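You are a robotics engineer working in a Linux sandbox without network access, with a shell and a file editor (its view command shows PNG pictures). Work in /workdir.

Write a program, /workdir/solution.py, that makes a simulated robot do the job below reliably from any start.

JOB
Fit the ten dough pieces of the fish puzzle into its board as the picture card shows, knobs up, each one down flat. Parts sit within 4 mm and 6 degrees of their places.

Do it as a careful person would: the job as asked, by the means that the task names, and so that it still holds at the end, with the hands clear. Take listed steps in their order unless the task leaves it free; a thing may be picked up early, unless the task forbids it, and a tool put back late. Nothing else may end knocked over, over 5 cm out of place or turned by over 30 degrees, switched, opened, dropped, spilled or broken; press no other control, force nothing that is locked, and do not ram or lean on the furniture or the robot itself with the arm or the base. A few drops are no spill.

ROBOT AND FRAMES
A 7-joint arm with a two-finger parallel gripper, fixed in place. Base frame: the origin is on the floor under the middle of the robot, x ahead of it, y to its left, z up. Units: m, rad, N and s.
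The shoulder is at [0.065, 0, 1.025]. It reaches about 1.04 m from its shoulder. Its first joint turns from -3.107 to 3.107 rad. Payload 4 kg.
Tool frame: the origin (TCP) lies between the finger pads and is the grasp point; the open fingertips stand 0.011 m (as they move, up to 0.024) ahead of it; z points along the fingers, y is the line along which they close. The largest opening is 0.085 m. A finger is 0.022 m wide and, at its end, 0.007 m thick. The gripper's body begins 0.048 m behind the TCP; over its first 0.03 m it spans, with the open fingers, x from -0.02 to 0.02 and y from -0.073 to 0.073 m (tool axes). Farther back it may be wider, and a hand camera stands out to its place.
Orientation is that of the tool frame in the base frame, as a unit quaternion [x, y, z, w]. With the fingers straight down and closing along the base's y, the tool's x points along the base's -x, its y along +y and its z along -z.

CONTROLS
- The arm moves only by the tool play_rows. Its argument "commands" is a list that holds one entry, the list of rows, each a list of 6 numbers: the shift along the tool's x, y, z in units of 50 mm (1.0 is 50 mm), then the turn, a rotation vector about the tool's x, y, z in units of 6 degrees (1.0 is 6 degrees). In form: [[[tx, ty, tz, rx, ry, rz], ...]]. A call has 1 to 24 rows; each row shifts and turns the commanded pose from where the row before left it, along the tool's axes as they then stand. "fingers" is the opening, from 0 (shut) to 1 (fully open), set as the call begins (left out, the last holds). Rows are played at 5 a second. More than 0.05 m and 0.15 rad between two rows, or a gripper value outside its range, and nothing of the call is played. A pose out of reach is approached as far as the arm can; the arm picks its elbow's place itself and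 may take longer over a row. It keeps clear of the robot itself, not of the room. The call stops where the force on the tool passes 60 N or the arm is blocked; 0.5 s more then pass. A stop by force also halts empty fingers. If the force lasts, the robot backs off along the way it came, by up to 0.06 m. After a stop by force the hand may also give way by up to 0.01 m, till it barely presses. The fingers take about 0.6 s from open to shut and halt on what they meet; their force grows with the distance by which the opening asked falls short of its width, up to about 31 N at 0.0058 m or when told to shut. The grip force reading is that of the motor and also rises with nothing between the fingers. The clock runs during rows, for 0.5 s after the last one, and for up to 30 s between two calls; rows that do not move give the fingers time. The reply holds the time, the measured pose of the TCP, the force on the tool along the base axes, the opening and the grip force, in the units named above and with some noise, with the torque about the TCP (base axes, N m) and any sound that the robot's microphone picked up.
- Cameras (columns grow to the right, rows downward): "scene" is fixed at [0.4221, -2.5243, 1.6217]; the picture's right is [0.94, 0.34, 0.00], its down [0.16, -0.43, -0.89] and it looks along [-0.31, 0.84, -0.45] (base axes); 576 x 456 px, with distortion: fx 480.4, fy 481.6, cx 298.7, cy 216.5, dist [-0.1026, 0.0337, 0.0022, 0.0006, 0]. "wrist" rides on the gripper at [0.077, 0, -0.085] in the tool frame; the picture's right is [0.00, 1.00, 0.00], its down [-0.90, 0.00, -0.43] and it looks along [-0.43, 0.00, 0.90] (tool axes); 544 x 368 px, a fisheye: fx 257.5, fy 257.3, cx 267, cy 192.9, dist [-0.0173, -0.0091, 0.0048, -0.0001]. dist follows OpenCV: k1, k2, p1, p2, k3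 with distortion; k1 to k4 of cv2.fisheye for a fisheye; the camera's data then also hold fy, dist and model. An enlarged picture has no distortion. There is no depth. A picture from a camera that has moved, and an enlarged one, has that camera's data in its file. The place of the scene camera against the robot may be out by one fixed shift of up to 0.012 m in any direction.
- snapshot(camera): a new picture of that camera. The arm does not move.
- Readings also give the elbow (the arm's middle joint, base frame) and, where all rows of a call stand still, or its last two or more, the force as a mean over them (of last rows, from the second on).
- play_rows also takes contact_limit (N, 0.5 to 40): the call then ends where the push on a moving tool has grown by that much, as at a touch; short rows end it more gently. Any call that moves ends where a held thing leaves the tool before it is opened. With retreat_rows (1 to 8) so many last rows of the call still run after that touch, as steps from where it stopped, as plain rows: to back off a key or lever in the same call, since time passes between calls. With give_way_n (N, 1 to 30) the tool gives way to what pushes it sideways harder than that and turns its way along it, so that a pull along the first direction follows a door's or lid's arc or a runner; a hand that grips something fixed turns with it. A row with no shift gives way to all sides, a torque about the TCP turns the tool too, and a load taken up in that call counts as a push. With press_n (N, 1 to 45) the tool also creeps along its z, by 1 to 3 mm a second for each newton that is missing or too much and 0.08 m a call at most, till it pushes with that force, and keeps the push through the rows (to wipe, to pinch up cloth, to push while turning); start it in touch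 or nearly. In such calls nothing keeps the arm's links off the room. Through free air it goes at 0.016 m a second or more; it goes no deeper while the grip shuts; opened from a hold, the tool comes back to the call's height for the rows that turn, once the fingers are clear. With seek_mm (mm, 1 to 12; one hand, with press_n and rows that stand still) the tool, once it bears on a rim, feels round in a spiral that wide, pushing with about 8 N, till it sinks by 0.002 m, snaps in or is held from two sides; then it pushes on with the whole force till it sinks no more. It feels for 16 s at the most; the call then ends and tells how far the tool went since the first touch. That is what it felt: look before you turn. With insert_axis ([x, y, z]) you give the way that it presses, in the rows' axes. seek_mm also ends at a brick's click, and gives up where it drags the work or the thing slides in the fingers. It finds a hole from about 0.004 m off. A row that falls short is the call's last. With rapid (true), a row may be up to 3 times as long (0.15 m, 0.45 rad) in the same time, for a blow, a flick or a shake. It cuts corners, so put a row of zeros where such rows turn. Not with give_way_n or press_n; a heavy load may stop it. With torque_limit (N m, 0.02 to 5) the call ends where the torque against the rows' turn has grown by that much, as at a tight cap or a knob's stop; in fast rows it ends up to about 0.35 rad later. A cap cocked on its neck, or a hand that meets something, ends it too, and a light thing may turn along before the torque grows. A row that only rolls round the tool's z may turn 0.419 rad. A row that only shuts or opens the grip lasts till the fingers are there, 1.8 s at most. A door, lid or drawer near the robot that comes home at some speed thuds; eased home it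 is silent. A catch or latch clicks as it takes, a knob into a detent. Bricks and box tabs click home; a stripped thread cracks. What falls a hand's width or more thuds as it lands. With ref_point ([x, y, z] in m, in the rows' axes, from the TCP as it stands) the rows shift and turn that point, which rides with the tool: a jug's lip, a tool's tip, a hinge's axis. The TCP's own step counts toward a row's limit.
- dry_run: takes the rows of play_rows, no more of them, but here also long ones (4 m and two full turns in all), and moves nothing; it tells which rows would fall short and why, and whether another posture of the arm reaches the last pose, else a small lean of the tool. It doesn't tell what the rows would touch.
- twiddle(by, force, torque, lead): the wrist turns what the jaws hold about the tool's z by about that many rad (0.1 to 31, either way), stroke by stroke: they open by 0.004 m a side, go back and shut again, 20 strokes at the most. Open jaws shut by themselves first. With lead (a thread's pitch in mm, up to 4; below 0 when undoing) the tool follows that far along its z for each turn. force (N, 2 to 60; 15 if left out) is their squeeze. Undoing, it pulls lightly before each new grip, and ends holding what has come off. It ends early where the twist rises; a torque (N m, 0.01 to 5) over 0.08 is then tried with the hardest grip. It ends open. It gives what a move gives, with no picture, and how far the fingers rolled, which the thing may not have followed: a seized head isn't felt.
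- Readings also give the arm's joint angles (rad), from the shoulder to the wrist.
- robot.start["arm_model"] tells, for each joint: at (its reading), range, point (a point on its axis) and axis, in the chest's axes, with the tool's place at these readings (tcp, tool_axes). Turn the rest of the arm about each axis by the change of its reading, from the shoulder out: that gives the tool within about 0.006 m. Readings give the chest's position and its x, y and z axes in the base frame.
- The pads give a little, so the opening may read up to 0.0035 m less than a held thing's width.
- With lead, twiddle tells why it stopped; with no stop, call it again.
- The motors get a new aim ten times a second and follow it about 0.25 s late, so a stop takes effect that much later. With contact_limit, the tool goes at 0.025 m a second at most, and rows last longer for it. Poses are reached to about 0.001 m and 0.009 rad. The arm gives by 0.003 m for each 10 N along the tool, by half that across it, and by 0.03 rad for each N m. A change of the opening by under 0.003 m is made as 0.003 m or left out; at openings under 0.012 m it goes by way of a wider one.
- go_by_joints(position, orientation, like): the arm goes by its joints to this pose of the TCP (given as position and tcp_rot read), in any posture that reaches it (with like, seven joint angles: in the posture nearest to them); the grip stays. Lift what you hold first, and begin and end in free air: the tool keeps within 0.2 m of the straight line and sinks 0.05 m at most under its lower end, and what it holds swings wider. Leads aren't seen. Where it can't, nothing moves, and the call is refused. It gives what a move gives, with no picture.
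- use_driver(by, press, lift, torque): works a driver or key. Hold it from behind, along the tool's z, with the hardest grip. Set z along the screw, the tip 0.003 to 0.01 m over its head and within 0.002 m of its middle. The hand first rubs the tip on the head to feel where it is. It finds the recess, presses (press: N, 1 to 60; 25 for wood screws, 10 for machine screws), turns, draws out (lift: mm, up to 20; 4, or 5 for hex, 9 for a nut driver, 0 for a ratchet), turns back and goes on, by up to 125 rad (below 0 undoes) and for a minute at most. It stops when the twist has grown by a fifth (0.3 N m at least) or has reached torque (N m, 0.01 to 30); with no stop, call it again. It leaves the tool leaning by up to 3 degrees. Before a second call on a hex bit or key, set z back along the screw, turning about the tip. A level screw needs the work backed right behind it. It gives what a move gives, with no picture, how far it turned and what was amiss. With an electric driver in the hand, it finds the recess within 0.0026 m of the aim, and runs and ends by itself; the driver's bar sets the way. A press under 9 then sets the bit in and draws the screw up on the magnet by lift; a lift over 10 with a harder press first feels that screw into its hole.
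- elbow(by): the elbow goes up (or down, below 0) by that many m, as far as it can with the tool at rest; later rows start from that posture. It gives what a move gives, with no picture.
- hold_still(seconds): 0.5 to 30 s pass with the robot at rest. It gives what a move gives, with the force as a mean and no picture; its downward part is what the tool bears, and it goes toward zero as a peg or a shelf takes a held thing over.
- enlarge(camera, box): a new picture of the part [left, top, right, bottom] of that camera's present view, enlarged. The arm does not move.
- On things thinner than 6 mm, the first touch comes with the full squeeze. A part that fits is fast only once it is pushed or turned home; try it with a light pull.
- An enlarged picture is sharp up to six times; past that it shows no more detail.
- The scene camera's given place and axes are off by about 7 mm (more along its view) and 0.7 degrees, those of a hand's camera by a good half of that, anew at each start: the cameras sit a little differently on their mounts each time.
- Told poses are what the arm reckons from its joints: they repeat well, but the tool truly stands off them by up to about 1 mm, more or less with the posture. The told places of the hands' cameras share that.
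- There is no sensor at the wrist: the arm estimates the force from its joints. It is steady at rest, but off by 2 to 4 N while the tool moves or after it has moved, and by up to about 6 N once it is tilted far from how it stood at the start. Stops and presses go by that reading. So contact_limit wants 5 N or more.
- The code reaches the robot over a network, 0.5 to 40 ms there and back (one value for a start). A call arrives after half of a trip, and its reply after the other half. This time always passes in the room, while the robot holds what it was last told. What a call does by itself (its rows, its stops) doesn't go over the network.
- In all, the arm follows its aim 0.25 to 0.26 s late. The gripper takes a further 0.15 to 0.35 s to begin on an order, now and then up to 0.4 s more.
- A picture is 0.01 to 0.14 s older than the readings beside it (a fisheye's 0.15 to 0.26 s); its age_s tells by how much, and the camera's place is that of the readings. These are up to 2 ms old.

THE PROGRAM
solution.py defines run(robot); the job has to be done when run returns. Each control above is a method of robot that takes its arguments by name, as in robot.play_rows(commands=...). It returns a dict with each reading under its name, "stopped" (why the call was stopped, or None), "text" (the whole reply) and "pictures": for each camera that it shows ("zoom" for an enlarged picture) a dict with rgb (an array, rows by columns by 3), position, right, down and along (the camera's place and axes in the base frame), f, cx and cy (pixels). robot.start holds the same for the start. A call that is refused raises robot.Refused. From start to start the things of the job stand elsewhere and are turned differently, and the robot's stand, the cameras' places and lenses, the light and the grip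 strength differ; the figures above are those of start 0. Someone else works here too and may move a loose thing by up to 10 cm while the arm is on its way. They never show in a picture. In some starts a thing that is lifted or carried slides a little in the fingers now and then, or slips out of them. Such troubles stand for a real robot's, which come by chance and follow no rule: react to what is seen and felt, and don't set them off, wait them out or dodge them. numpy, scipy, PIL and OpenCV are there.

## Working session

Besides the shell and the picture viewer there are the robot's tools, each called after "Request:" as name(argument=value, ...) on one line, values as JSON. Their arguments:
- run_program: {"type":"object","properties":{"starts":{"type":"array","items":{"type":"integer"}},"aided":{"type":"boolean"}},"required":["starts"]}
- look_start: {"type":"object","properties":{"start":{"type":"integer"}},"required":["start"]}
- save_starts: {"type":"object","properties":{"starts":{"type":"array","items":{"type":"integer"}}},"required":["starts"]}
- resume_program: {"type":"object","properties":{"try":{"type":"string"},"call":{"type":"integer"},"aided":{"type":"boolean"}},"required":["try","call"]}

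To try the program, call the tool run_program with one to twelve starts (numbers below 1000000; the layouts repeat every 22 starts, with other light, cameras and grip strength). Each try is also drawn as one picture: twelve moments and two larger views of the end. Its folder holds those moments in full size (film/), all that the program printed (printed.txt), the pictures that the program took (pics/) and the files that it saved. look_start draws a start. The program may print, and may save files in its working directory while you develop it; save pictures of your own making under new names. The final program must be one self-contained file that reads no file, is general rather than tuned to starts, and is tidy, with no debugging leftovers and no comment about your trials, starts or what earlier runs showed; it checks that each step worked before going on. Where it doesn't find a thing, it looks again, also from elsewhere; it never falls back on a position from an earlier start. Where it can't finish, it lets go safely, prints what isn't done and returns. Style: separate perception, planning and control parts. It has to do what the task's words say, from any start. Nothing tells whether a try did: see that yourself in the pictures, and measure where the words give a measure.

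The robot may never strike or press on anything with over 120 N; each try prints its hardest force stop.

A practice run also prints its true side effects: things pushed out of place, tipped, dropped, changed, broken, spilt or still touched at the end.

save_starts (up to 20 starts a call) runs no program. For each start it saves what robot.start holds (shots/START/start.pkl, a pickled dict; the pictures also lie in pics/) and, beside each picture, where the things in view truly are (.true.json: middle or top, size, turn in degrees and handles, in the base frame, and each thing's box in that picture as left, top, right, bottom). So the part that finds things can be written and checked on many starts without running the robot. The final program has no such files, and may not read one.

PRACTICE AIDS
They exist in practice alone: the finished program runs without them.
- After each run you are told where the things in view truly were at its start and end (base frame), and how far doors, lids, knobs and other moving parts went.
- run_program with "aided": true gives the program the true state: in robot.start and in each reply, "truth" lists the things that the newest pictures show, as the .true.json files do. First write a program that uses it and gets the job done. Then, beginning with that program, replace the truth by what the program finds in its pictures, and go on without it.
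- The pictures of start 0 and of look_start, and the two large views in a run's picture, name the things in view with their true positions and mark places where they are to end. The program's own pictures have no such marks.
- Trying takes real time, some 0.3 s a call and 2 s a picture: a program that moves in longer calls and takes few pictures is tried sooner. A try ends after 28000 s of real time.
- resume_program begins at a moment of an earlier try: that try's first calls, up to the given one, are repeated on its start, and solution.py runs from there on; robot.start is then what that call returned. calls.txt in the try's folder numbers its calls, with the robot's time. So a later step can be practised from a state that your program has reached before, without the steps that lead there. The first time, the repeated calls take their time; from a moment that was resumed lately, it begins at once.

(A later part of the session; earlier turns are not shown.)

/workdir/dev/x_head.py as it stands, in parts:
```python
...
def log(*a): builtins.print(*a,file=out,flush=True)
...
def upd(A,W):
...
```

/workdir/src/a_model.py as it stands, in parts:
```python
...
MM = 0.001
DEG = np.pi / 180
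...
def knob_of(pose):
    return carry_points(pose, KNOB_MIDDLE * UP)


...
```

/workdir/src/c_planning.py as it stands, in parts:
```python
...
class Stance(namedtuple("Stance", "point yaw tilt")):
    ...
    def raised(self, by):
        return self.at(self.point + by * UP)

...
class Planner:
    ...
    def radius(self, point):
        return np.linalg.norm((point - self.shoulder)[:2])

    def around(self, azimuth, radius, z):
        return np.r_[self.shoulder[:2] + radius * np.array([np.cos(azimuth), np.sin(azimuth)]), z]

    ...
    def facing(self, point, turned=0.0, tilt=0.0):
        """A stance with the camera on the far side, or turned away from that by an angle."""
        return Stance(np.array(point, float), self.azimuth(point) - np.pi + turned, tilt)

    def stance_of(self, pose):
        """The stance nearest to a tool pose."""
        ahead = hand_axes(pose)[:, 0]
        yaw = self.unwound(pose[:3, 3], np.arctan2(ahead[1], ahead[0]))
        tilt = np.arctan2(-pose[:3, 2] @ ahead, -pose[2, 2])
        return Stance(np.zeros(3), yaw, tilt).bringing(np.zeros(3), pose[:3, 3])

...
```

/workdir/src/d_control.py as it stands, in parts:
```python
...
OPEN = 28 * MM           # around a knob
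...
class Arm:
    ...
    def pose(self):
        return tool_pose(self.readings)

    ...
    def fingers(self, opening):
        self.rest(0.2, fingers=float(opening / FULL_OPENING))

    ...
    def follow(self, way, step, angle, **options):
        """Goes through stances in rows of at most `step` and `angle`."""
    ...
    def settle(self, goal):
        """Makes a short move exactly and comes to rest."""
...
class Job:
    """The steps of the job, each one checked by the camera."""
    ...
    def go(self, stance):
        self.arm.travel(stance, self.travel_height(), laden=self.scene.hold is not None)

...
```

```bash
cd /workdir; cat src/d_control.py
```

```text
# ======================================================================
# Control
# ======================================================================

FULL_OPENING = 85 * MM
OPEN = 28 * MM           # around a knob
RELEASE = 23 * MM        # among the other knobs
PINCH = 10.85 * MM       # holds a knob with less force than dents the dough
LEAST_GRIP = 1.0         # N; below it nothing is held


class Arm:
    """Moves the hand from stance to stance and works the fingers."""

    def __init__(self, robot, planner):
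        self.robot, self.planner = robot, planner
        self.readings = robot.start
        self.stance = planner.stance_of(self.pose())

    def pose(self):
        return tool_pose(self.readings)

    def opening(self):
        return self.readings["grip_width"]

    def grips(self):
        return self.readings["grip_force"] > LEAST_GRIP and 4 * MM < self.opening() < 17 * MM

    def note(self, reply):
        self.readings = reply
        if reply["stopped"]:
            self.stance = self.planner.stance_of(self.pose())
            raise Setback(f"the arm stopped: {reply['stopped']}")

    def play(self, rows, **options):
        for first in range(0, len(rows), 24):
            self.note(self.robot.play_rows(commands=[np.array(rows[first:first + 24], float).tolist()], **options))

    def rest(self, seconds=0.4, **options):
        self.play(np.zeros((round(5 * seconds), 6)), **options)

    def fingers(self, opening):
        self.rest(0.2, fingers=float(opening / FULL_OPENING))

    def gauge(self, opening):
        """Where the free fingers really stop when asked for an opening.

        They move in steps of about a millimetre, and hold steadily only if asked for no less than a step.
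        """
        self.fingers(OPEN)
        self.fingers(opening)
        reached = self.opening()
        self.fingers(OPEN)
        return reached + 0.15 * MM

    def follow(self, way, step, angle, **options):
        """Goes through stances in rows of at most `step` and `angle`."""
        rows, pose, start = [], self.pose(), self.stance
        for end in way:
            turning = np.hypot(end.yaw - start.yaw, end.tilt - start.tilt)
            count = int(max(np.linalg.norm(end.point - start.point) / step, turning / angle)) + 1
            for share in np.arange(1, count + 1) / count:
                following = start.toward(end, share).pose()
                change = np.linalg.inv(pose) @ following
                rows.append(np.r_[change[:3, 3] / (50 * MM), Rotation.from_matrix(change[:3, :3]).as_rotvec() / (6 * DEG)])
                pose = following
            start = end
        self.play(rows, **options)
        self.stance = start
        error = difference(self.pose(), pose)
        if np.linalg.norm(error[:3]) > 12 * MM or np.linalg.norm(error[3:]) > 5 * DEG:
            self.stance = self.planner.stance_of(self.pose())
            raise Setback("the arm fell short of its aim")

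    def settle(self, goal):
        """Makes a short move exactly and comes to rest."""
        pose = goal.pose()
        try:
            self.note(self.robot.go_by_joints(
                position=pose[:3, 3].tolist(), orientation=Rotation.from_matrix(pose[:3, :3]).as_quat().tolist(),
                like=self.readings["joint angles"]))
            self.stance = goal
        except self.robot.Refused as refusal:
            print("   REFUSED", refusal)  #D
            self.follow([goal], 5 * MM, 2 * DEG)
        self.rest()

    def rise(self, height):
        if self.stance.point[2] < height - MM:
            self.follow([self.stance.level(height)], 12 * MM, 2 * DEG)

    def travel(self, goal, height, laden=False):
        """Goes to a stance, keeping at least at a height on the way."""
        self.rise(height)
        above = goal.level(max(goal.point[2], height))
        way = self.planner.route(self.stance, above) + ([goal] if goal.point[2] < height else [])
        self.follow(way, *((20 * MM, 4.5 * DEG) if laden else (35 * MM, 7 * DEG)))
        sag = self.planner.raised_elbow(self.pose())[1][2] - self.readings["elbow"][2]
        print("   travel", len(way), np.round(difference(self.pose(), goal.pose()) * K, 1), "sag %.3f" % sag, self.readings["joint angles"])  #D
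        if sag > 0.05:
            self.note(self.robot.elbow(by=float(sag)))
        self.settle(goal)


class Job:
    """The steps of the job, each one checked by the camera."""

    ATTEMPTS = 8     # carries of one piece

    def __init__(self, robot):
        self.scene = Scene()
        self.camera = Camera(robot, lambda: self.arm.opening())
        self.planner = Planner(robot.start, self.scene, self.camera.in_tool)
        self.arm = Arm(robot, self.planner)
        self.attempts = dict.fromkeys(PIECES, 0)
        self.pinches = dict.fromkeys(PIECES, PINCH)
        self.shunned = {piece: [] for piece in PIECES}
        self.last_seen = {}

    def travel_height(self):
        hold = self.scene.hold
        droop = hold.piece.radius * np.sin(lean_of(self.arm.pose() @ hold.pose)) if hold else 0
        return self.scene.height + TRAVEL_RISE + droop

    def go(self, stance):
        self.arm.travel(stance, self.travel_height(), laden=self.scene.hold is not None)

    def look(self, point, radius):
        return self.camera.close(self.arm.pose(), point, radius)

    def look_down(self, point, distance, radius, slant=0.0):
        self.go(self.planner.lookout(point, distance, self.arm.stance, slant))
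        return self.look(point, radius)

    # ---- finding things ----

    def table_in(self, views):
        return find_table(views, np.r_[views[0].eye[:2], TABLE_HEIGHT], self.planner.shoulder)

    def find_work(self):
        """Finds the table, the card and the board."""
        table = self.table_in([self.camera.view(self.camera.first)])
        self.arm.fingers(OPEN)
        for turned in np.array([0, 90, -90]) * DEG:
            if table is None:
                self.go(self.planner.facing(self.arm.stance.point, turned, 15 * DEG))
                table = self.table_in([self.camera.wide(rebalance=True)])
        if table is None:
            raise Setback("the table was not found")

        scene, views = self.scene, []
        for stance in self.planner.overviews(table.pose[:3, 3]):
            self.go(stance)
            views.append(self.camera.wide(rebalance=not views))
            scene.table = self.table_in(views) or table
            if scene.card is None:
                scene.card = find_card(views[-1], scene.table)
            if scene.board is None:
                scene.find_board(views[-1])
            if len(views) > 1 and scene.card is not None and scene.board is not None:
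                return
        if scene.board is None:
            raise Setback("the board was not found")

    def watch_board(self, view):
        """Updates the board from a view; if it has been moved, finds it again and returns false."""
        if self.scene.track_board(view):
            return True
        if not self.scene.find_board(self.camera.wide()):
            if self.scene.hold:
                raise Setback("the board is not where it was")
            for stance in self.planner.overviews(self.scene.table.pose[:3, 3]):
                self.go(stance)
                if self.scene.find_board(self.camera.wide()):
                    break
        return False

    def calibrate(self):
        """Measures how the camera sits on the hand, from views of the board."""
        scene = self.scene
        for _ in range(4):
            views, fits = [], []
            for stance in self.planner.calibration_stances():
                self.go(stance)
                view = self.look(scene.board[:3, 3], 0.13)
                fit = scene.fit_board(view, scene.board, 10, 6, (14, 8, 4, 2, 1))
                print("   cal", np.round(fit.params * K, 1), round(fit.support, 2), fit.length)  #D
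                if fit.support < 0.6 or fit.length < 100:
                    self.watch_board(view)
                    break
                views.append(view)
                fits.append(fit)
            else:
                mount, board, misfit = solve_mount(views, fits)
                print("   mount", np.round(difference(mount, np.eye(4)) * K, 2), np.round(board[:3, 3], 4), round(misfit, 2))  #D
                if misfit < 2.5:
                    self.camera.mount, scene.board, scene.height = mount, board, board[2, 3]
                    return
                scene.board = fits[-1].pose
        raise Setback("the views of the board do not agree")

    def examine(self, colour, point):
        """Takes a close look at a patch of colour, from two sides if it doesn't lie flat on the table."""
        scene = self.scene
        above = self.look_down(point, 0.2, 0.11)
        point = min(scene.leads(above, colour, point, 0.1, 2 * MM),
                    key=lambda lead: np.linalg.norm(lead - point), default=None)
        if point is None or scene.board_gap(point) > 0.02 and scene.identify(above, colour, point):
            return
        scene.track_board(above)
        scene.triangulate([above, self.look_down(point, 0.2, 0.09, slant=25 * DEG)], colour, point)

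    def spot(self, thorough):
        """Looks for the missing pieces from where the hand is."""
        scene, view = self.scene, self.camera.wide()
        doubtful = []
        for colour in dict.fromkeys(piece.colour for piece in scene.missing()):
            for point in scene.leads(view, colour, scene.table.pose[:3, 3], 0.56, 3 * MM):
                if any(piece.colour == colour for piece in scene.missing()):
                    gap = scene.board_gap(point)
                    found = gap > 0.02 and scene.identify(self.look(point, 0.06), colour, point)
                    if not found and (thorough or gap < 0.04 and any(self.attempts.values())):
                        doubtful.append((colour, point))
        for colour, point in doubtful:
            if any(piece.colour == colour for piece in scene.missing()):
                self.examine(colour, point)

    def search(self):
        """Looks for the missing pieces, first where they were last seen and then all over the table."""
        scene, planner = self.scene, self.planner
        for thorough in (False, True):
            nearby = [planner.lookout(self.last_seen[piece], 0.28, self.arm.stance)
                      for piece in scene.missing() if piece in self.last_seen]
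            for stance in nearby + planner.overviews(scene.table.pose[:3, 3]):
                if not scene.missing():
                    return
                self.go(stance)
                self.spot(thorough)

    def inspect(self, piece, pose):
        """Checks from above that a piece lies flat at a pose."""
        self.last_seen[piece] = pose[:3, 3]
        local = np.linalg.inv(self.scene.board) @ pose
        view = self.look_down(pose[:3, 3] + PIECE_TOP * UP, 0.18, 0.09)
        if self.scene.board_gap(pose[:3, 3]) == 0:
            self.watch_board(view)
            pose = self.scene.board @ local
        if not self.scene.confirm(view, piece, pose):
            self.examine(piece.colour, pose[:3, 3] + PIECE_TOP * UP)

    # ---- handling a piece ----

    def pick(self, piece, stance):
        scene, arm = self.scene, self.arm
        point = self.last_seen[piece] = scene.loose[piece][:3, 3]
        self.go(stance.raised(SPOT_HEIGHT))
        pinch = arm.gauge(self.pinches[piece])
        if not scene.track_loose(self.look(point + PIECE_TOP * UP, 0.07), piece, 3):
            scene.forget(piece)
            raise Setback("it is not where it was")
        arm.settle(stance.at(knob_of(scene.loose[piece])))
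        arm.fingers(pinch)
        print("   pinch", round(pinch * 1e3, 2), arm.opening(), arm.readings["grip_force"])  #D
        arm.rest(3)
        print("   steady", arm.opening(), arm.readings["grip_force"])  #D
        seen = scene.take_hold(self.look(point + PIECE_TOP * UP, 0.065), piece)
        if not seen:
            scene.forget(piece)
            raise Setback("it is not between the fingers")
        if arm.readings["grip_force"] < 1.5 * LEAST_GRIP:
            self.pinches[piece] -= MM
            scene.loose[piece], scene.hold = arm.pose() @ scene.hold.pose, None
            raise Setback("the grip is too weak")
        arm.rise(max(self.travel_height(), arm.stance.point[2] + 0.04))

    def held_pose(self):
        return self.arm.pose() @ self.scene.hold.pose

    def bring(self, goal, rise):
        """Moves the held piece to a height over a level pose."""
        self.arm.settle(self.arm.stance.moving(self.held_pose(), frame(rise * UP) @ goal))

    def release(self):
        self.arm.fingers(RELEASE)
        self.arm.rest()
        self.scene.hold = None
        self.arm.rise(self.travel_height())

    def lay_down(self, stance, goal):
        """Puts the held piece on the table."""
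        scene, piece = self.scene, self.scene.hold.piece
        self.go(stance.level(self.travel_height()))
        scene.track_hold(self.look(self.held_pose()[:3, 3], 0.075))
        self.bring(goal, 0.03)
        self.bring(goal, piece.radius * np.sin(lean_of(self.held_pose())) + 0.5 * MM)
        self.release()
        self.inspect(piece, goal)

    def align(self):
        """Brings the held piece just over its seat, and returns the seat."""
        scene, piece = self.scene, self.scene.hold.piece
        for _ in range(7):
            held = self.held_pose()
            view = self.look((held[:3, 3] + carry_points(scene.board, piece.place[:3, 3])) / 2, 0.095)
            if scene.track_hold(view) is None:
                raise Setback("it is not seen in the fingers")
            if not self.watch_board(view):
                stance = self.arm.stance.moving(self.held_pose(), scene.board @ piece.place)
                if not np.isfinite(self.planner.strain(stance)):
                    raise Setback("its seat is out of reach with this grip")
                self.go(stance.level(self.travel_height()))
                continue
            scene.track_seated(view)
            seat = scene.board @ best_seat(piece, scene.hold.shape, scene)
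            held = self.held_pose()
            slide = np.linalg.norm(knob_of(held) - self.arm.stance.point)
            askew = abs(held[:3, 2] @ hand_axes(view.tool)[:, 1])
            error = difference(held, frame(HOVER * UP) @ seat)
            print("   align", np.round(error * K, 2), "seat", np.round(difference(np.linalg.inv(scene.board) @ seat, piece.place) * K, 2)[[0, 1, 5]], "slide %.1f" % (slide * 1e3), self.arm.readings["grip_force"])  #D
            if slide > 5 * MM or askew > 3 * DEG or lean_of(held) > 12 * DEG:
                raise Setback("it has slid in the fingers")
            if np.linalg.norm(error[:2]) + abs(error[5]) * piece.radius < 0.45 * MM and abs(error[2]) < 2 * MM:
                return seat
            self.bring(seat, HOVER)
        if np.linalg.norm(error[:2]) + abs(error[5]) * piece.radius > MM:
            raise Setback("it does not come to rest over its seat")
        return seat

    def seat(self, stance):
        """Lowers the held piece into its seat, and lifts it again if it catches on an edge."""
        scene, arm, piece = self.scene, self.arm, self.scene.hold.piece
        self.go(stance.level(self.travel_height()))
        for _ in range(3):
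            seat = self.align()
            over, rise = arm.stance, (self.held_pose() - seat)[2, 3]
            arm.settle(over.raised(5.5 * MM - rise))
            moved = scene.track_hold(self.look(seat[:3, 3] + PIECE_TOP * UP, 0.065))
            print("   half down", moved, arm.readings["grip_force"], arm.readings["force"])  #D
            if moved is None or moved < 2 * MM:
                arm.settle(over.raised(0.3 * MM - rise))
                self.release()
                self.inspect(piece, seat)
                return
            arm.settle(over.raised(8 * MM))
        raise Setback("it catches on an edge")

    def recover(self):
        """After a setback, lays down what is still held and gets the hand clear."""
        scene, arm = self.scene, self.arm
        for _ in range(3):
            try:
                arm.rest()
                if scene.hold and arm.grips():
                    arm.rise(self.travel_height())
                    self.lay_down(*self.planner.setting_down(arm.stance))
                    return
                if scene.hold:
                    self.last_seen[scene.hold.piece] = np.r_[arm.stance.point[:2], scene.height]
                self.release()
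                return
            except Setback as setback:
                print(f"While recovering, {setback}.")

    # ---- the whole job ----

    def next_carry(self):
        """The piece to move next and its carry: first what lies on the board, then what is easiest."""
        scene = self.scene
        waiting = [piece for piece in scene.loose if self.attempts[piece] < self.ATTEMPTS]
        in_the_way = [piece for piece in waiting if scene.board_gap(scene.loose[piece][:3, 3]) < piece.radius / 2]
        for group in (in_the_way, waiting):
            carries = [(piece, self.planner.carry(piece, self.shunned[piece])) for piece in group]
            carries = [(piece, carry) for piece, carry in carries if carry]
            if carries:
                return min(carries, key=lambda entry: entry[1].cost - 2 * scene.loose[entry[0]][2, 3] / PIECE_TOP)
        return None, None

    def fit_pieces(self):
        self.search()
        while True:
            piece, carry = self.next_carry()
            if piece is None:
                return
            self.attempts[piece] += 1
            missing = self.scene.missing()
            print("CARRY", piece.name, round(carry.cost, 1), round(carry.start.tilt / DEG), carry.stopover is not None, "t", self.arm.readings["t"])  #D
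            try:
                grip = carry.start.yaw - yaw_of(self.scene.loose[piece])
                self.pick(piece, carry.start)
                if carry.stopover is None:
                    self.shunned[piece].append(grip)
                    self.seat(carry.end)
                else:
                    self.lay_down(carry.end, carry.stopover)
            except Setback as setback:
                print(f"The {piece.name}: {setback}.")
                self.recover()
            if self.scene.missing() != missing:
                self.search()

    def check_board(self):
        """Looks at the whole board once more, and leaves the hand high over it."""
        scene = self.scene
        for _ in range(2):
            centre = scene.board[:3, 3]
            self.go(self.planner.lookout(centre, 0.27, self.planner.facing(centre)))
            if self.watch_board(self.look(centre, 0.15)):
                break
        poses = {piece: scene.board @ pose for piece, pose in scene.seated.items()}
        unsure = [piece for piece, pose in poses.items()
                  if not scene.confirm(self.look(pose[:3, 3] + PIECE_TOP * UP, 0.06), piece, pose)]
        for piece in unsure:
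            self.inspect(piece, poses[piece])

    def run(self):
        calibrated = False
        for _ in range(4):
            try:
                if not calibrated:
                    self.find_work()
                    self.calibrate()
                    calibrated = True
                self.fit_pieces()
                self.check_board()
                if len(self.scene.seated) == len(PIECES):
                    break
            except Setback as setback:
                print(f"Setback: {setback}.")
                self.recover()
        left = [piece.name for piece in PIECES if piece not in self.scene.seated]
        print(f"Not in place: {', '.join(left)}." if left else "All ten pieces are down flat in their places.")


def run(robot):
    Job(robot).run()
```

```bash
cd /workdir; cat dev/e15.py dev/x_head.py dev/base.py; grep -n -E "CARRY|confirm|accept|half down|pinch |steady" runs/024_start0/out.txt | head -120 | cut -c1-170
```

```text
def run(robot):
    J=Job(robot); A=J.arm; pl=J.planner; W={}; rng=np.random.default_rng(int(abs(robot.start['position'][0])*1e5)); Z=[[0.]*6]
    def truth():
        class T: truth=robot.snapshot(camera='wrist')['truth']
        upd(T,W)
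    def call(n,**kw):
        t0=A.readings['t']; s=A.readings=robot.play_rows(commands=[Z*n],**kw)
        return '%.1f/%.1f/%.1f%s'%(s['t']-t0,s['grip_width']*1e3,s['grip_force'],'S' if s['stopped'] else '')
    A.fingers(OPEN); J.go(pl.facing(pl.around(45*DEG,0.45,1.1),0,0.2)); truth()
    for i in range(10):
        if i not in W or not 0.36<pl.radius(W[i][:3,3])<0.78: continue
        J.go(pl.facing(knob_of(W[i]),0,16*DEG).raised(0.03)); truth(); a=pl.facing(knob_of(W[i]),0,16*DEG)
        for k in range(4):
            lo=10.85*MM; hi=lo+1.12*MM; seq=[]
            def probe(x):
                A.fingers(x); w=A.opening(); A.fingers(OPEN); seq.append('%.2f>%.1f'%(x*1e3,w*1e3)); return w
            L=probe(lo)
            for _ in range(4):
                m=(lo+hi)/2
                if probe(m)<L+0.55*MM: lo=m
                else: hi=m
            f=lo-0.02*MM; A.settle(a)
            e=difference(A.pose(),a.pose())*K
            o=[call(1,fingers=f/0.085),call(20)]
            log('%.2f %.1f'%(f*1e3,L*1e3),i,k,*o,'|',*seq); A.fingers(OPEN); A.stance=pl.stance_of(A.pose()); A.follow([a.raised(0.03)],0.015,0.1)
            if 'S' in ''.join(o): break

import pickle, builtins
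K = np.array([1e3, 1e3, 1e3, 57.3, 57.3, 57.3])
np.set_printoptions(precision=3, suppress=True, linewidth=200, legacy='1.25')
def show(s): return f"{np.round(s.fit.params*np.r_[K,100],2)} {s.fit.support:.2f} {s.fit.length}"
def print(*a,**k): pass
out=open('out.txt','w')
def log(*a): builtins.print(*a,file=out,flush=True)
def truth_pose(t,piece=None):
    T=flat(*t['centre'][:2],t['foot_top_z'][0],t['yaw']*DEG)
    if piece is not None: T=T@flat(*-(piece.outline.min(0)+piece.outline.max(0))/2,0,0)
    return T
SIZES=np.array([[0.062,0.093],[0.056,0.058],[0.056,0.064],[0.056,0.062],[0.056,0.064],[0.047,0.09],[0.05,0.055],[0.044,0.06],[0.066,0.042],[0.054,0.042]])
def upd(A,W):
    for t in A.truth or []:
        if t['name']=='puzzle board': W['board']=truth_pose(t)
        if t['name']=='puzzle piece':
            k=min(range(10),key=lambda i:abs(SIZES[i]-t['size'][:2]).sum()); c=[i for i in range(10) if abs(SIZES[i]-t['size'][:2]).sum()<0.0005]
            if len(c)>1:
                if all(i in W for i in c): k=min(c,key=lambda i:np.linalg.norm(W[i][:2,3]-t['centre'][:2]))
                else: k=[i for i in c if i not in W][0]
            W[k]=truth_pose(t,PIECES[k]); W[k,'t']=t
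import sys,time,glob,pickle; sys.path.insert(0,'/workdir')
import numpy as np
K=np.array([1e3,1e3,1e3,57.3,57.3,57.3])
for f in ('src/a_model.py','src/b1_view.py','src/b2_chart.py','src/b3_scene.py','src/c_planning.py'): exec(open(f).read())
exec(open('dev/armlib.py').read()[open('dev/armlib.py').read().index('def truth_pose'):])
np.set_printoptions(precision=2,suppress=True,linewidth=190)
def show(s): return f"{np.round(s.fit.params*np.r_[K,100],2)} {s.fit.support:.2f} {s.fit.length}"
def load(run):
    L=pickle.load(open(run+'/log.pkl','rb')); W={}
    for l in L:
        class A: truth=l['truth']
        upd(A,W); l['W']=dict(W)
    return L
def overviews(s): return load(glob.glob('runs/02[12]_start%d'%s)[0])
def draw(v,rim,pose,solids=(),board=None,im=None,k=2):
    if im is None: im=cv2.resize(np.uint8(np.clip(v.rgb*1.2,0,255)),None,fx=k,fy=k)
    P=carry_points(pose,silhouette(rim,carry_points(np.linalg.inv(pose),v.eye))); h=v.hidden(P,solids)
    if board is not None: h|=v.sunken(P,board)
    for q,hh in zip(v.pixels(P),h):
        if abs(q).max()<5000: cv2.circle(im,tuple(np.int32((q*k+(k-1)/2)*16)),16,(255,0,255) if hh else (0,255,255),-1,cv2.LINE_AA,4)
    return im
28:   accept [('yellow head', -49, 0.98, 0.98)]
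30:   accept [('red belly fin', 162, 0.89, 0.99), ('red belly fin', 162, 0.88, 0.99), ('red belly fin', 46, 0.45, 0.51)]
32:   accept [('blue top fin', -131, 0.76, 0.78), ('blue top fin', 57, 0.38, 0.42), ('blue lower front', -51, 0.34, 0.35)]
34:   accept [('orange upper middle', 21, 0.82, 0.83), ('orange lower tail', -168, 0.32, 0.35), ('orange lower tail', 17, 0.23, 0.24)]
36:   accept [('orange lower tail', 80, 0.98, 0.99), ('orange upper middle', 97, 0.28, 0.49), ('orange upper middle', -90, 0.29, 0.4)]
38:   accept [('pink lower middle', -75, 0.5, 0.82), ('pink lower middle', -175, 0.25, 0.33), ('pink lower middle', 76, 0.21, 0.3)]
40:   accept []
42:   accept [('green rear', 166, 1.0, 1.0)]
44:   accept [('purple upper tail', 51, 0.98, 0.98)]
48:   accept [('red upper front', -160, 0.57, 1.0), ('red upper front', 22, 0.45, 0.81), ('red upper front', 22, 0.45, 0.81)]
50:   accept [('pink lower middle', -75, 0.91, 0.91), ('pink lower middle', 34, 0.34, 0.34)]
54:   accept [('red upper front', -160, 0.93, 0.93), ('red upper front', 22, 0.65, 0.65), ('red upper front', -68, 0.4, 0.4)]
56:   accept [('blue lower front', 35, 0.9, 0.9), ('blue top fin', 60, 0.45, 0.5), ('blue top fin', 60, 0.45, 0.5)]
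57:CARRY orange upper middle 0.3 24 False t 50.1
61:   pinch 11.05 0.0129 8.2
63:CARRY orange upper middle 0.3 24 False t 69.0
71:   accept [('orange upper middle', -73, 0.42, 0.42), ('orange upper middle', 25, 0.35, 0.35), ('orange lower tail', 98, 0.32, 0.32)]
75:   accept [('orange upper middle', 115, 0.4, 0.4), ('orange lower tail', 21, 0.27, 0.28), ('orange upper middle', 18, 0.24, 0.24)]
79:   accept [('orange lower tail', -161, 0.35, 0.41), ('orange lower tail', 19, 0.26, 0.28), ('orange upper middle', 126, 0.22, 0.24)]
85:   accept [('orange upper middle', -73, 0.35, 0.35), ('orange lower tail', -165, 0.28, 0.32), ('orange lower tail', 21, 0.27, 0.27)]
93:   accept [('orange upper middle', -73, 0.34, 0.34), ('orange lower tail', 21, 0.27, 0.27), ('orange lower tail', 141, 0.23, 0.25)]
97:   accept [('orange upper middle', -73, 0.42, 0.42), ('orange upper middle', 25, 0.35, 0.35), ('orange upper middle', -84, 0.32, 0.32)]
99:   accept [('orange lower tail', 79, 0.39, 0.43), ('orange lower tail', 79, 0.37, 0.39), ('orange upper middle', 95, 0.07, 0.13)]
102:   accept [('orange upper middle', -73, 0.34, 0.34), ('orange lower tail', 22, 0.31, 0.31), ('orange upper middle', 18, 0.29, 0.29)]
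106:   accept [('orange upper middle', -75, 0.45, 0.45), ('orange upper middle', 18, 0.45, 0.45), ('orange upper middle', 18, 0.44, 0.44)]
112:   accept [('orange upper middle', 116, 0.31, 0.31), ('orange lower tail', 21, 0.3, 0.3), ('orange upper middle', 25, 0.25, 0.25)]
115:   accept [('orange upper middle', -72, 0.38, 0.38), ('orange lower tail', 21, 0.31, 0.31), ('orange lower tail', 98, 0.3, 0.3)]
119:   accept [('orange upper middle', 18, 0.47, 0.47), ('orange upper middle', 18, 0.47, 0.47), ('orange upper middle', 19, 0.46, 0.46)]
123:   accept [('orange lower tail', -161, 0.37, 0.44), ('orange upper middle', 18, 0.22, 0.24), ('orange upper middle', 126, 0.22, 0.24)]
126:   accept [('orange upper middle', 115, 0.44, 0.44), ('orange lower tail', 22, 0.3, 0.3), ('orange upper middle', 18, 0.29, 0.29)]
130:   accept [('orange upper middle', 18, 0.47, 0.47), ('orange upper middle', 18, 0.47, 0.47), ('orange upper middle', 17, 0.46, 0.46)]
136:   accept [('orange upper middle', -73, 0.34, 0.34), ('orange lower tail', -165, 0.29, 0.33), ('orange lower tail', 141, 0.3, 0.3)]
139:   accept [('orange upper middle', -73, 0.34, 0.34), ('orange lower tail', 98, 0.31, 0.31), ('orange lower tail', 22, 0.29, 0.29)]
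143:   accept [('orange upper middle', 18, 0.47, 0.47), ('orange upper middle', 18, 0.47, 0.47), ('orange upper middle', 18, 0.46, 0.46)]
151:   accept [('orange lower tail', 21, 0.28, 0.28), ('orange upper middle', -143, 0.27, 0.27), ('orange lower tail', -76, 0.21, 0.23)]
154:   accept [('orange upper middle', -73, 0.36, 0.36), ('orange lower tail', 21, 0.31, 0.31), ('orange upper middle', 18, 0.27, 0.27)]
158:   accept [('orange upper middle', 18, 0.48, 0.48), ('orange upper middle', 18, 0.47, 0.47), ('orange upper middle', 19, 0.46, 0.46)]
159:CARRY blue top fin 0.3 16 False t 226.0
163:   pinch 10.65 0.0123 8.1
164:   steady 0.0115 4.2
183:   half down 0.0015334451280917276 4.4 [-1.4, -1.3, 0.3]
187:   confirm blue top fin [ 0.48 -0.61 -0.   -0.   -0.   -1.86  1.  ] 0.98 121
188:CARRY red upper front 0.8 8 False t 269.9
192:   pinch 11.35 0.0123 5.0
193:   steady 0.0119 4.1
234:   half down 7.838043955979409e-05 3.8 [-2.7, 1.4, 1.5]
238:   confirm red upper front [ 0.6  -0.88  0.   -0.   -0.   -0.03  0.05] 0.94 135
239:CARRY purple upper tail 0.9 8 False t 321.5
243:   pinch 10.65 0.0115 5.1
245:CARRY purple upper tail 0.9 8 False t 340.3
253:   accept [('orange upper middle', -73, 0.42, 0.42), ('orange upper middle', 25, 0.34, 0.34), ('orange upper middle', -84, 0.32, 0.32)]
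257:   accept [('orange lower tail', 80, 0.69, 0.77), ('orange upper middle', 83, 0.14, 0.17), ('orange upper middle', -113, 0.12, 0.15)]
259:   accept [('purple upper tail', -177, 0.31, 0.31), ('purple upper tail', 41, 0.21, 0.21)]
263:   accept [('orange upper middle', 115, 0.4, 0.4), ('orange lower tail', 19, 0.25, 0.27), ('orange lower tail', -158, 0.2, 0.23)]
265:   accept [('purple upper tail', 50, 0.39, 0.39)]
269:   accept [('orange lower tail', -161, 0.35, 0.42), ('orange upper middle', 126, 0.22, 0.24), ('orange upper middle', 18, 0.21, 0.23)]
271:   accept [('purple upper tail', 50, 0.36, 0.36), ('purple upper tail', -170, 0.3, 0.3)]
275:   accept [('purple upper tail', 45, 0.41, 0.45), ('purple upper tail', 50, 0.38, 0.38), ('purple upper tail', -94, 0.28, 0.28)]
279:   accept [('orange upper middle', -73, 0.34, 0.34), ('orange lower tail', -165, 0.28, 0.32), ('orange lower tail', 141, 0.29, 0.29)]
281:   accept [('purple upper tail', 45, 0.4, 0.45), ('purple upper tail', 50, 0.38, 0.42), ('purple upper tail', -94, 0.28, 0.33)]
285:   accept [('purple upper tail', 45, 0.21, 0.54), ('purple upper tail', 45, 0.21, 0.53), ('purple upper tail', -95, 0.22, 0.35)]
291:   accept [('orange upper middle', 115, 0.42, 0.42), ('orange upper middle', -73, 0.33, 0.33), ('orange lower tail', 21, 0.27, 0.27)]
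295:   accept [('orange upper middle', -73, 0.42, 0.42), ('orange upper middle', 25, 0.35, 0.35), ('orange lower tail', 21, 0.32, 0.32)]
297:   accept [('orange lower tail', 79, 0.38, 0.42), ('orange lower tail', 79, 0.38, 0.42), ('orange lower tail', 79, 0.38, 0.41)]
300:   accept [('orange upper middle', -73, 0.38, 0.38), ('orange lower tail', 21, 0.3, 0.3), ('orange upper middle', 18, 0.29, 0.29)]
304:   accept [('orange upper middle', 19, 0.45, 0.45), ('orange upper middle', -74, 0.44, 0.44), ('orange upper middle', 15, 0.43, 0.43)]
310:   accept [('orange lower tail', 80, 0.69, 0.77), ('orange upper middle', -134, 0.29, 0.42), ('orange upper middle', -134, 0.27, 0.36)]
312:   accept [('purple upper tail', 41, 0.21, 0.21)]
315:   accept [('purple upper tail', -170, 0.29, 0.29), ('purple upper tail', 40, 0.21, 0.21)]
319:   accept [('purple upper tail', 46, 0.46, 0.49), ('purple upper tail', 46, 0.46, 0.48), ('purple upper tail', 47, 0.46, 0.48)]
323:   accept [('orange lower tail', 21, 0.23, 0.24), ('orange lower tail', -158, 0.19, 0.21), ('orange upper middle', 126, 0.2, 0.2)]
325:   accept [('purple upper tail', 50, 0.4, 0.4)]
328:   accept [('orange upper middle', -73, 0.38, 0.38), ('orange lower tail', 21, 0.3, 0.3), ('orange lower tail', 98, 0.3, 0.3)]
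332:   accept [('orange upper middle', 18, 0.47, 0.47), ('orange upper middle', 15, 0.47, 0.47), ('orange upper middle', -75, 0.45, 0.45)]
335:   accept [('purple upper tail', 45, 0.4, 0.4), ('purple upper tail', 40, 0.21, 0.21)]
339:   accept [('purple upper tail', 47, 0.47, 0.5), ('purple upper tail', 45, 0.47, 0.49), ('purple upper tail', 45, 0.46, 0.49)]
343:   accept [('orange lower tail', -161, 0.34, 0.4), ('orange upper middle', 126, 0.23, 0.25), ('orange lower tail', -157, 0.2, 0.23)]
345:   accept [('purple upper tail', 50, 0.35, 0.35), ('purple upper tail', -170, 0.3, 0.3)]
348:   accept [('orange upper middle', 116, 0.44, 0.44), ('orange upper middle', -73, 0.39, 0.39), ('orange lower tail', 21, 0.32, 0.32)]
352:   accept [('orange upper middle', -74, 0.44, 0.44), ('orange upper middle', 115, 0.4, 0.43), ('orange upper middle', 16, 0.41, 0.41)]
355:   accept [('purple upper tail', 45, 0.4, 0.4), ('purple upper tail', -170, 0.3, 0.3), ('purple upper tail', 40, 0.2, 0.2)]
359:   accept [('purple upper tail', 45, 0.47, 0.49), ('purple upper tail', 45, 0.43, 0.45), ('purple upper tail', 47, 0.43, 0.45)]
363:   accept [('purple upper tail', 45, 0.42, 0.46), ('purple upper tail', 50, 0.38, 0.38), ('purple upper tail', -94, 0.27, 0.27)]
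366:   accept [('purple upper tail', 50, 0.38, 0.38), ('purple upper tail', 41, 0.22, 0.22)]
370:   accept [('purple upper tail', 45, 0.47, 0.49), ('purple upper tail', 45, 0.45, 0.48), ('purple upper tail', 46, 0.45, 0.47)]
374:   accept [('orange upper middle', -73, 0.34, 0.34), ('orange lower tail', 141, 0.29, 0.29), ('orange lower tail', 21, 0.27, 0.28)]
376:   accept [('purple upper tail', 45, 0.42, 0.46), ('purple upper tail', 50, 0.38, 0.42), ('purple upper tail', -94, 0.28, 0.32)]
379:   accept [('orange lower tail', 21, 0.31, 0.31), ('orange lower tail', 98, 0.31, 0.31), ('orange upper middle', 18, 0.28, 0.28)]
383:   accept [('orange upper middle', -75, 0.4, 0.42), ('orange upper middle', -75, 0.4, 0.42), ('orange upper middle', 16, 0.4, 0.4)]
386:   accept [('purple upper tail', 45, 0.4, 0.4), ('purple upper tail', 50, 0.37, 0.37)]
390:   accept [('purple upper tail', 51, 0.56, 0.59), ('purple upper tail', 45, 0.46, 0.48), ('purple upper tail', 45, 0.46, 0.48)]
394:   accept [('purple upper tail', 45, 0.24, 0.59), ('purple upper tail', 45, 0.23, 0.56), ('purple upper tail', -95, 0.22, 0.34)]
397:   accept [('purple upper tail', 45, 0.38, 0.38), ('purple upper tail', -177, 0.32, 0.32), ('purple upper tail', -170, 0.29, 0.29)]
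401:   accept [('purple upper tail', 48, 0.52, 0.54), ('purple upper tail', 47, 0.51, 0.53), ('purple upper tail', 47, 0.5, 0.53)]
407:   accept [('orange lower tail', 21, 0.28, 0.28), ('orange upper middle', 18, 0.26, 0.26), ('orange upper middle', 26, 0.24, 0.24)]
410:   accept [('orange upper middle', -72, 0.38, 0.38), ('orange lower tail', 22, 0.3, 0.3), ('orange lower tail', 98, 0.3, 0.3)]
414:   accept [('orange upper middle', 20, 0.48, 0.48), ('orange upper middle', 17, 0.47, 0.47), ('orange upper middle', 18, 0.42, 0.45)]
415:CARRY blue lower front 1.2 16 False t 632.3
419:   pinch 11.05 0.0129 7.2
420:   steady 0.0115 3.9
445:   half down 0.00010485135440695986 4.1 [-1.5, 1.1, 0.5]
449:   confirm blue lower front [ 0.57 -0.45 -0.    0.   -0.    0.73  0.48] 0.95 114
450:CARRY orange lower tail 1.4 8 False t 675.0
454:   pinch 10.65 0.0123 6.8
455:   steady 0.0115 4.4
490:   half down 0.0004994920786904196 4.4 [-2.7, 0.1, 1.0]
494:   confirm orange lower tail [ 0.96 -1.83  0.   -0.    0.   -0.13  0.35] 0.67 86
500:   accept [('orange lower tail', -43, 0.71, 0.92), ('orange lower tail', -43, 0.67, 0.89), ('orange lower tail', -43, 0.69, 0.84)]
501:CARRY orange lower tail 5.7 16 True t 728.7
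505:   pinch 11.35 0.0129 3.3
506:   steady 0.0119 2.3
515:   confirm orange lower tail [ 0.51  1.39 -0.    0.    0.    0.42  2.61] 0.95 122
516:CARRY orange lower tail 0.6 16 False t 760.3
520:   pinch 11.05 0.0129 3.8
521:   steady 0.0123 3.1
545:   half down 0.0011975132522387575 2.5 [-0.2, 0.2, -0.2]
549:   confirm orange lower tail [ 0.26 -0.22 -0.   -0.    0.    0.34 -1.  ] 0.83 106
550:CARRY red belly fin 1.4 16 False t 794.6
554:   pinch 11.05 0.0119 5.9
555:   steady 0.0115 4.3
```

```bash
cd /workdir; cut -c1-150 runs/028_start0/out.txt | head -34; echo; grep -h "S" runs/02[567]_start*/out.txt | cut -c1-170 | head -24; grep -n -i "left the" runs/024_start0/*.txt | head
```

```text
11.11 10.9 0 0 1.1/12.9/8.1 4.5/11.5/4.5 | 10.85>10.9 11.41>11.5 11.13>10.9 11.27>11.5 11.20>11.5
11.04 10.5 0 1 1.1/12.9/7.7 4.5/11.5/4.3 | 10.85>10.5 11.41>11.5 11.13>11.5 10.99>10.5 11.06>10.5
11.04 10.5 0 2 0.9/12.9/8.1 4.5/11.9/4.0 | 10.85>10.5 11.41>11.5 11.13>11.5 10.99>10.5 11.06>10.5
11.04 10.9 0 3 0.9/12.9/7.5 4.5/11.5/3.7 | 10.85>10.9 11.41>11.5 11.13>11.5 10.99>10.9 11.06>10.9
11.04 10.5 1 0 1.1/12.3/6.1 1.3/11.9/30.3S | 10.85>10.5 11.41>11.5 11.13>11.5 10.99>10.5 11.06>10.5
11.18 10.9 2 0 1.1/12.9/4.9 4.5/11.9/3.0 | 10.85>10.9 11.41>11.5 11.13>10.9 11.27>11.5 11.20>10.9
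11.18 10.9 2 1 1.1/12.9/5.7 4.5/11.9/3.1 | 10.85>10.9 11.41>11.5 11.13>10.9 11.27>11.5 11.20>10.9
11.32 10.9 2 2 1.1/12.9/5.1 4.5/11.9/2.8 | 10.85>10.9 11.41>11.9 11.13>10.9 11.27>10.9 11.34>10.9
11.32 10.9 2 3 1.1/12.9/4.2 4.5/11.9/3.3 | 10.85>10.9 11.41>11.9 11.13>10.9 11.27>10.9 11.34>10.9
11.32 10.9 3 0 1.1/12.9/4.8 4.5/11.9/3.1 | 10.85>10.9 11.41>11.9 11.13>10.9 11.27>10.9 11.34>10.9
11.32 10.9 3 1 1.1/12.9/4.7 4.5/11.9/2.6 | 10.85>10.9 11.41>11.9 11.13>10.9 11.27>10.9 11.34>10.9
11.32 10.9 3 2 0.9/12.9/4.4 4.5/11.9/3.4 | 10.85>10.9 11.41>11.9 11.13>10.9 11.27>10.9 11.34>10.9
11.32 10.9 3 3 1.1/12.9/4.5 4.5/11.9/2.4 | 10.85>10.9 11.41>11.9 11.13>10.9 11.27>10.9 11.34>10.9
11.32 10.9 4 0 1.1/12.3/7.2 1.8/21.3/0.0S | 10.85>10.9 11.41>11.9 11.13>10.9 11.27>10.9 11.34>10.9
11.74 11.2 5 0 1.1/12.9/3.3 4.5/12.3/2.3 | 10.85>11.2 11.41>11.2 11.69>11.2 11.83>12.3 11.76>11.2
11.53 11.2 5 1 1.2/12.3/3.5 4.5/12.3/2.8 | 10.85>11.2 11.41>11.2 11.69>11.9 11.55>11.2 11.62>11.9
11.39 10.9 5 2 1.1/12.3/3.9 4.5/12.3/2.8 | 10.85>10.9 11.41>10.9 11.69>11.9 11.55>11.9 11.48>11.9
11.39 10.9 5 3 1.1/12.3/4.2 4.5/11.9/2.8 | 10.85>10.9 11.41>10.9 11.69>11.9 11.55>11.9 11.48>11.9
11.32 10.9 6 0 1.1/12.9/4.6 4.6/11.9/2.6 | 10.85>10.9 11.41>11.9 11.13>10.9 11.27>10.9 11.34>10.9
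11.32 10.9 6 1 1.1/12.3/6.3 1.4/11.5/0.2S | 10.85>10.9 11.41>11.9 11.13>10.9 11.27>10.9 11.34>10.9
11.11 10.9 7 0 1.2/12.3/6.7 4.4/11.5/4.1 | 10.85>10.9 11.41>11.5 11.13>10.9 11.27>11.5 11.20>11.5
10.90 10.5 7 1 1.1/12.3/6.8 4.6/11.5/4.3 | 10.85>10.5 11.41>11.2 11.13>11.2 10.99>11.2 10.92>10.5
11.74 11.2 7 2 1.0/12.9/4.0 4.6/12.3/1.6 | 10.85>11.2 11.41>11.2 11.69>11.2 11.83>12.3 11.76>11.2
11.46 11.2 7 3 1.1/12.9/4.8 4.5/11.9/2.2 | 10.85>11.2 11.41>11.2 11.69>11.9 11.55>11.9 11.48>11.2
11.39 10.9 8 0 1.5/12.9/4.9 4.5/11.9/3.2 | 10.85>10.9 11.41>10.9 11.69>11.9 11.55>11.9 11.48>11.9
11.39 10.9 8 1 1.1/12.9/4.4 4.5/11.9/2.6 | 10.85>10.9 11.41>10.9 11.69>11.9 11.55>11.9 11.48>11.9
11.39 10.9 8 2 1.1/12.9/4.2 4.5/11.9/3.1 | 10.85>10.9 11.41>10.9 11.69>11.9 11.55>11.9 11.48>11.9
11.39 10.9 8 3 1.1/12.9/4.4 4.5/11.9/3.1 | 10.85>10.9 11.41>10.9 11.69>11.9 11.55>11.9 11.48>11.9
11.39 10.9 9 0 1.1/12.9/4.3 4.5/12.3/2.7 | 10.85>10.9 11.41>10.9 11.69>11.9 11.55>11.9 11.48>11.9
11.32 10.9 9 1 1.1/12.9/4.6 4.5/11.9/3.2 | 10.85>10.9 11.41>11.9 11.13>10.9 11.27>10.9 11.34>10.9
11.18 10.9 9 2 1.1/12.9/4.7 4.5/11.9/3.0 | 10.85>10.9 11.41>11.5 11.13>10.9 11.27>11.5 11.20>10.9
11.18 10.9 9 3 1.1/12.9/4.2 4.6/11.9/3.1 | 10.85>10.9 11.41>11.5 11.13>10.9 11.27>11.5 11.20>10.9

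9.61 9.5 0 3 1.1/11.5/11.3 2.3/10.1/2.9S 5.3/10.5/3.2 | -0.26 0.06 0.4 0.14 0.09 -0.27
10.13 10.5 1 3 0.9/11.9/9.6 1.3/12.3/6.0S 1.3/19.6/1.3S | 0.29 -0.22 0.2 -0.04 0.02 0.34
12.38 12.9 2 2 1.9/16.4/2.3S 5.3/12.9/1.1 5.3/12.9/1.1 | 0.48 0.04 -0.0 0.05 0.14 0.13
11.76 11.5 3 1 1.9/13.3/9.2S 1.4/13.3/4.9S 5.3/12.3/2.5 | 0.45 0.44 -0.2 -0.1 0.15 0.19
10.82 11.2 4 0 2.1/11.9/1.4S 5.3/11.2/0.0 5.3/11.2/0.1 | 0.08 0.52 0.4 -0.01 -0.03 -0.06
12.27 12.3 5 2 1.1/12.3/14.2 0.8/18.5/2.6S 5.3/11.9/0.6 | -0.52 -0.03 0.2 0.14 0.12 -0.08
11.02 10.9 6 4 1.1/12.3/7.2 1.4/11.9/1.7S 5.3/11.5/1.0 | 0.09 -0.01 -0.1 0.19 0.12 -0.04
12.33 12.3 7 0 1.0/12.3/25.2 0.9/22.4/0.0S 5.3/12.3/0.1 | 0.18 0.22 -0.0 -0.04 0.03 -0.04
10.36 10.5 8 2 1.1/11.9/9.6 1.8/17.1/2.0S 5.3/10.9/0.7 | 0.21 -0.24 -0.3 -0.12 -0.01 0.21
11.81 11.5 9 0 1.8/13.3/2.7S 5.3/12.9/1.7 5.3/12.9/2.1 | -0.1 0.39 0.3 -0.14 0.22 0.05
12.19 12.3 1 3 1.2/13.1/2.4 2.3/13.1/0.0S 5.3/12.7/0.8 | 0.06 0.02 0.6 -0.09 0.05 0.02
12.34 12.7 2 3 1.1/13.1/9.3 1.6/13.1/1.1S 5.3/13.1/1.2 | -0.41 -0.11 0.6 0.17 0.17 -0.05
12.20 12.3 3 5 2.1/10.4/21.1 0.6/22.0/0.0S 5.3/12.3/1.5 | -0.19 -0.01 -0.0 -0.06 -0.02 -0.15
11.98 12.0 4 0 2.1/11.2/21.5 0.8/14.1/0.4S 5.3/12.3/0.5 | -0.14 -0.05 0.2 -0.02 -0.2 -0.07
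12.26 12.3 7 3 2.3/21.3/0.1S 5.3/12.7/1.2 5.3/12.7/1.7 | 0.17 -0.69 -0.1 -0.01 -0.13 0.04
12.44 12.7 8 0 2.2/13.1/0.5S 5.3/13.1/0.3 5.4/13.1/0.8 | -0.03 -0.65 0.1 0.21 0.14 0.18
11.89 12.3 9 5 1.9/14.4/0.0 0.5/18.4/2.7S 5.3/12.7/1.0 | -0.09 0.14 -0.0 -0.04 -0.08 -0.02
12.07 12.5 3 2 2.1/12.8/0.9S 5.3/12.8/0.5 5.3/12.8/1.4 | -0.69 0.33 0.1 -0.2 0.1 0.1
12.42 12.8 5 1 2.0/22.4/0.1S 5.3/12.8/1.2 5.3/12.8/0.5 | 0.15 0.17 0.5 -0.17 -0.16 0.15
11.88 12.2 6 5 1.2/13.1/2.4 2.8/20.8/0.1S 5.3/12.2/1.2 | 0.03 0.43 0.5 -0.05 -0.17 0.03
12.24 12.5 9 2 1.1/13.1/2.2 1.8/12.5/1.1S 5.3/12.8/1.2 | -0.04 -0.33 0.1 0.11 -0.27 0.05
12.22 12.2 3 1 1.4/22.1/0.3 0.5/14.3/1.5S 5.3/12.2/1.3 | -0.4 0.08 0.3 -0.06 0.32 -0.01
12.57 12.9 6 3 1.1/12.9/12.3 0.9/21.8/1.3S 5.4/12.9/0.0 | 0.31 -0.02 0.4 -0.01 -0.05 -0.34
11.94 12.2 8 1 2.2/12.2/0.5S 5.3/12.9/1.9 5.3/12.9/1.6 | 0.16 0.34 0.3 0.07 -0.14 0.07
runs/024_start0/out.txt:62:The orange upper middle: the arm stopped: stopped in row 9: the held thing left the tool; the commanded pose is now the measured one.
runs/024_start0/out.txt:244:The purple upper tail: the arm stopped: stopped in row 12: the held thing left the tool; the commanded pose is now the measured one.
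runs/024_start0/out.txt:558:The red belly fin: the arm stopped: stopped in row 21: the held thing left the tool; the commanded pose is now the measured one.
runs/024_start0/out.txt:799:The pink lower middle: the arm stopped: stopped in row 7: the held thing left the tool; the commanded pose is now the measured one.
runs/024_start0/printed.txt:1:The orange upper middle: the arm stopped: stopped in row 9: the held thing left the tool; the commanded pose is now the measured one.
runs/024_start0/printed.txt:3:The purple upper tail: the arm stopped: stopped in row 12: the held thing left the tool; the commanded pose is now the measured one.
runs/024_start0/printed.txt:5:The red belly fin: the arm stopped: stopped in row 21: the held thing left the tool; the commanded pose is now the measured one.
runs/024_start0/printed.txt:6:The pink lower middle: the arm stopped: stopped in row 7: the held thing left the tool; the commanded pose is now the measured one.
```

```bash
cd /workdir; cat dev/e14.py; ls runs/028_start0; grep -n -i -B1 -A2 "stop" runs/028_start0/calls.txt | head -30 | cut -c1-250
```

```text
def run(robot):
    J=Job(robot); A=J.arm; pl=J.planner; W={}; rng=np.random.default_rng(int(abs(robot.start['position'][0])*1e5)); Z=[[0.]*6]
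    def truth():
        class T: truth=robot.snapshot(camera='wrist')['truth']
        upd(T,W)
    def call(n,**kw):
        t0=A.readings['t']; s=A.readings=robot.play_rows(commands=[Z*n or [[0,0,0.002,0,0,0]]],**kw)
        return '%.1f/%.1f/%.1f%s'%(s['t']-t0,s['grip_width']*1e3,s['grip_force'],'S' if s['stopped'] else '')
    A.fingers(OPEN); J.go(pl.facing(pl.around(45*DEG,0.45,1.1),0,0.2)); truth()
    for i in range(10):
        if i not in W or not 0.36<pl.radius(W[i][:3,3])<0.78: continue
        J.go(pl.facing(knob_of(W[i]),0,16*DEG).raised(0.03)); truth(); a=pl.facing(knob_of(W[i]),0,16*DEG)
        for k in range(6):
            f=rng.uniform(10.2,11.4)*MM; A.settle(a); d=rng.uniform(0,0.8); L=d*MM
            e=difference(A.pose(),a.pose())*K
            o=[call(0,fingers=f/0.085)]
            if A.opening()>0.0145: o.append(call(0))
            o+=[call(1,fingers=(A.opening()-d*MM)/0.085),call(20)]
            log('%.2f %.1f'%(f*1e3,L*1e3),i,k,*o,'|',*np.round(e,2)); A.fingers(OPEN); A.stance=pl.stance_of(A.pose()); A.follow([a.raised(0.03)],0.015,0.1)
            if 'S' in ''.join(o): break
calls.txt
film
film.png
out.txt
pics
printed.txt
solution.py
```

```bash
cd /workdir; cat dev/xb.sh; cat > dev/e16.py <<'EOF'
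import time
def run(robot):
    J=Job(robot); A=J.arm; pl=J.planner; W={}; rng=np.random.default_rng(1); Z=[[0.]*6]
    def truth():
        class T: truth=robot.snapshot(camera='wrist')['truth']
        upd(T,W)
    A.fingers(OPEN); J.go(pl.facing(pl.around(45*DEG,0.45,1.1),0,0.2)); truth()
    r=robot.dry_run(commands=[Z]); log(list(r.keys()), r['text'])
    probe=(lambda: robot.dry_run(commands=[Z])) if 'grip_width' in r else (lambda: robot.snapshot(camera='wrist'))
    S=[]; t0=time.time()
    for i in range(10):
        if i not in W or not 0.36<pl.radius(W[i][:3,3])<0.78: continue
        if time.time()-t0>420: break
        J.go(pl.facing(knob_of(W[i]),0,16*DEG).raised(0.03)); truth(); a=pl.facing(knob_of(W[i]),0,16*DEG)
        for k in range(3):
            f=[10.6,11.0,12.2][k]*MM; A.settle(a); A.fingers(0.06)
            tt=A.readings['t']; s=robot.play_rows(commands=[[[0,0,0.002,0,0,0]]],fingers=f/0.085); seq=[]
            while True:
                seq.append((s['t']-tt,s['grip_width']*1e3,s['grip_force']))
                if s['t']-tt>3.6: break
                time.sleep(0.06); s=probe()
            S.append((i,f,seq)); pickle.dump(S,open('seq.pkl','wb'))
            A.readings=robot.play_rows(commands=[Z],fingers=OPEN/0.085); A.stance=pl.stance_of(A.pose())
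        A.follow([a.raised(0.03)],0.015,0.1)
EOF
dev/xb.sh dev/e16.py
```

```text
#!/bin/bash
cd /workdir; cat src/a_model.py src/b1_view.py src/b2_chart.py src/b3_scene.py src/c_planning.py src/d_control.py dev/x_head.py $1 > solution.py; python -m py_compile solution.py
```

Request:
run_program(starts=[0], aided=true)

```text
start 0: the program crashed; ended at 18 s after 15 calls; force stops 0; side effects: fish head is still touched; picture: runs/029_start0/film.png
truly, at the start (base frame, m): puzzle board middle [0.47, 0.436, 0.738], turned -43.0 degrees; puzzle piece middle [0.701, 0.204, 0.747], turned -49.0 degrees; puzzle piece middle [0.408, 0.248, 0.747], turned -160.0 degrees; puzzle piece middle [0.459, 0.137, 0.747], turned 34.0 degrees; puzzle piece middle [0.308, 0.74, 0.747], turned 21.0 degrees; puzzle piece middle [0.532, 0.074, 0.747], turned -75.0 degrees; puzzle piece middle [0.222, 0.676, 0.747], turned 166.0 degrees; puzzle piece middle [0.56, 0.203, 0.747], turned 51.0 degrees; puzzle piece middle [0.212, 0.435, 0.747], turned 80.0 degrees; puzzle piece middle [0.629, 0.29, 0.747], turned -131.0 degrees; puzzle piece middle [0.089, 0.548, 0.747], turned 162.0 degrees
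truly, at the end (base frame, m): puzzle board middle [0.47, 0.436, 0.738], turned -43.0 degrees; puzzle piece middle [0.77, 0.25, 0.747], turned -49.0 degrees; puzzle piece middle [0.408, 0.248, 0.747], turned -160.0 degrees; puzzle piece middle [0.459, 0.137, 0.747], turned 34.0 degrees; puzzle piece middle [0.308, 0.74, 0.747], turned 21.0 degrees; puzzle piece middle [0.532, 0.074, 0.747], turned -75.0 degrees; puzzle piece middle [0.222, 0.676, 0.747], turned 166.0 degrees; puzzle piece middle [0.56, 0.203, 0.747], turned 51.0 degrees; puzzle piece middle [0.212, 0.435, 0.747], turned 80.0 degrees; puzzle piece middle [0.629, 0.29, 0.747], turned -131.0 degrees; puzzle piece middle [0.089, 0.548, 0.747], turned 162.0 degrees; top drawer middle [1.024, -0.067, 0.787], slid to 0.0 (shut 0.0, open 0.475); second drawer middle [1.024, -0.067, 0.641], slid to 0.0 (shut 0.0, open 0.475); mini oven door middle [0.946, -0.059, 1.053], turned to -0.0 degrees (shut 0.0, open 88.0)
truly, parts that move: top drawer slides from 0 (shut) to 475 (open) mm: 0 at the start, 0 to 0 on the way, 0 at the end; mini oven door turns from 0 (shut) to 88 (open) degrees: -0 at the start, -0 to -0 on the way, -0 at the end; second drawer slides from 0 (shut) to 475 (open) mm: 0 at the start, 0 to 0 on the way, 0 at the end
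Traceback (most recent call last):
  File "solution.py", line 1658, in run
    seq.append((s['t']-tt,s['grip_width']*1e3,s['grip_force']))
                ~^^^^^
KeyError: 't'
```

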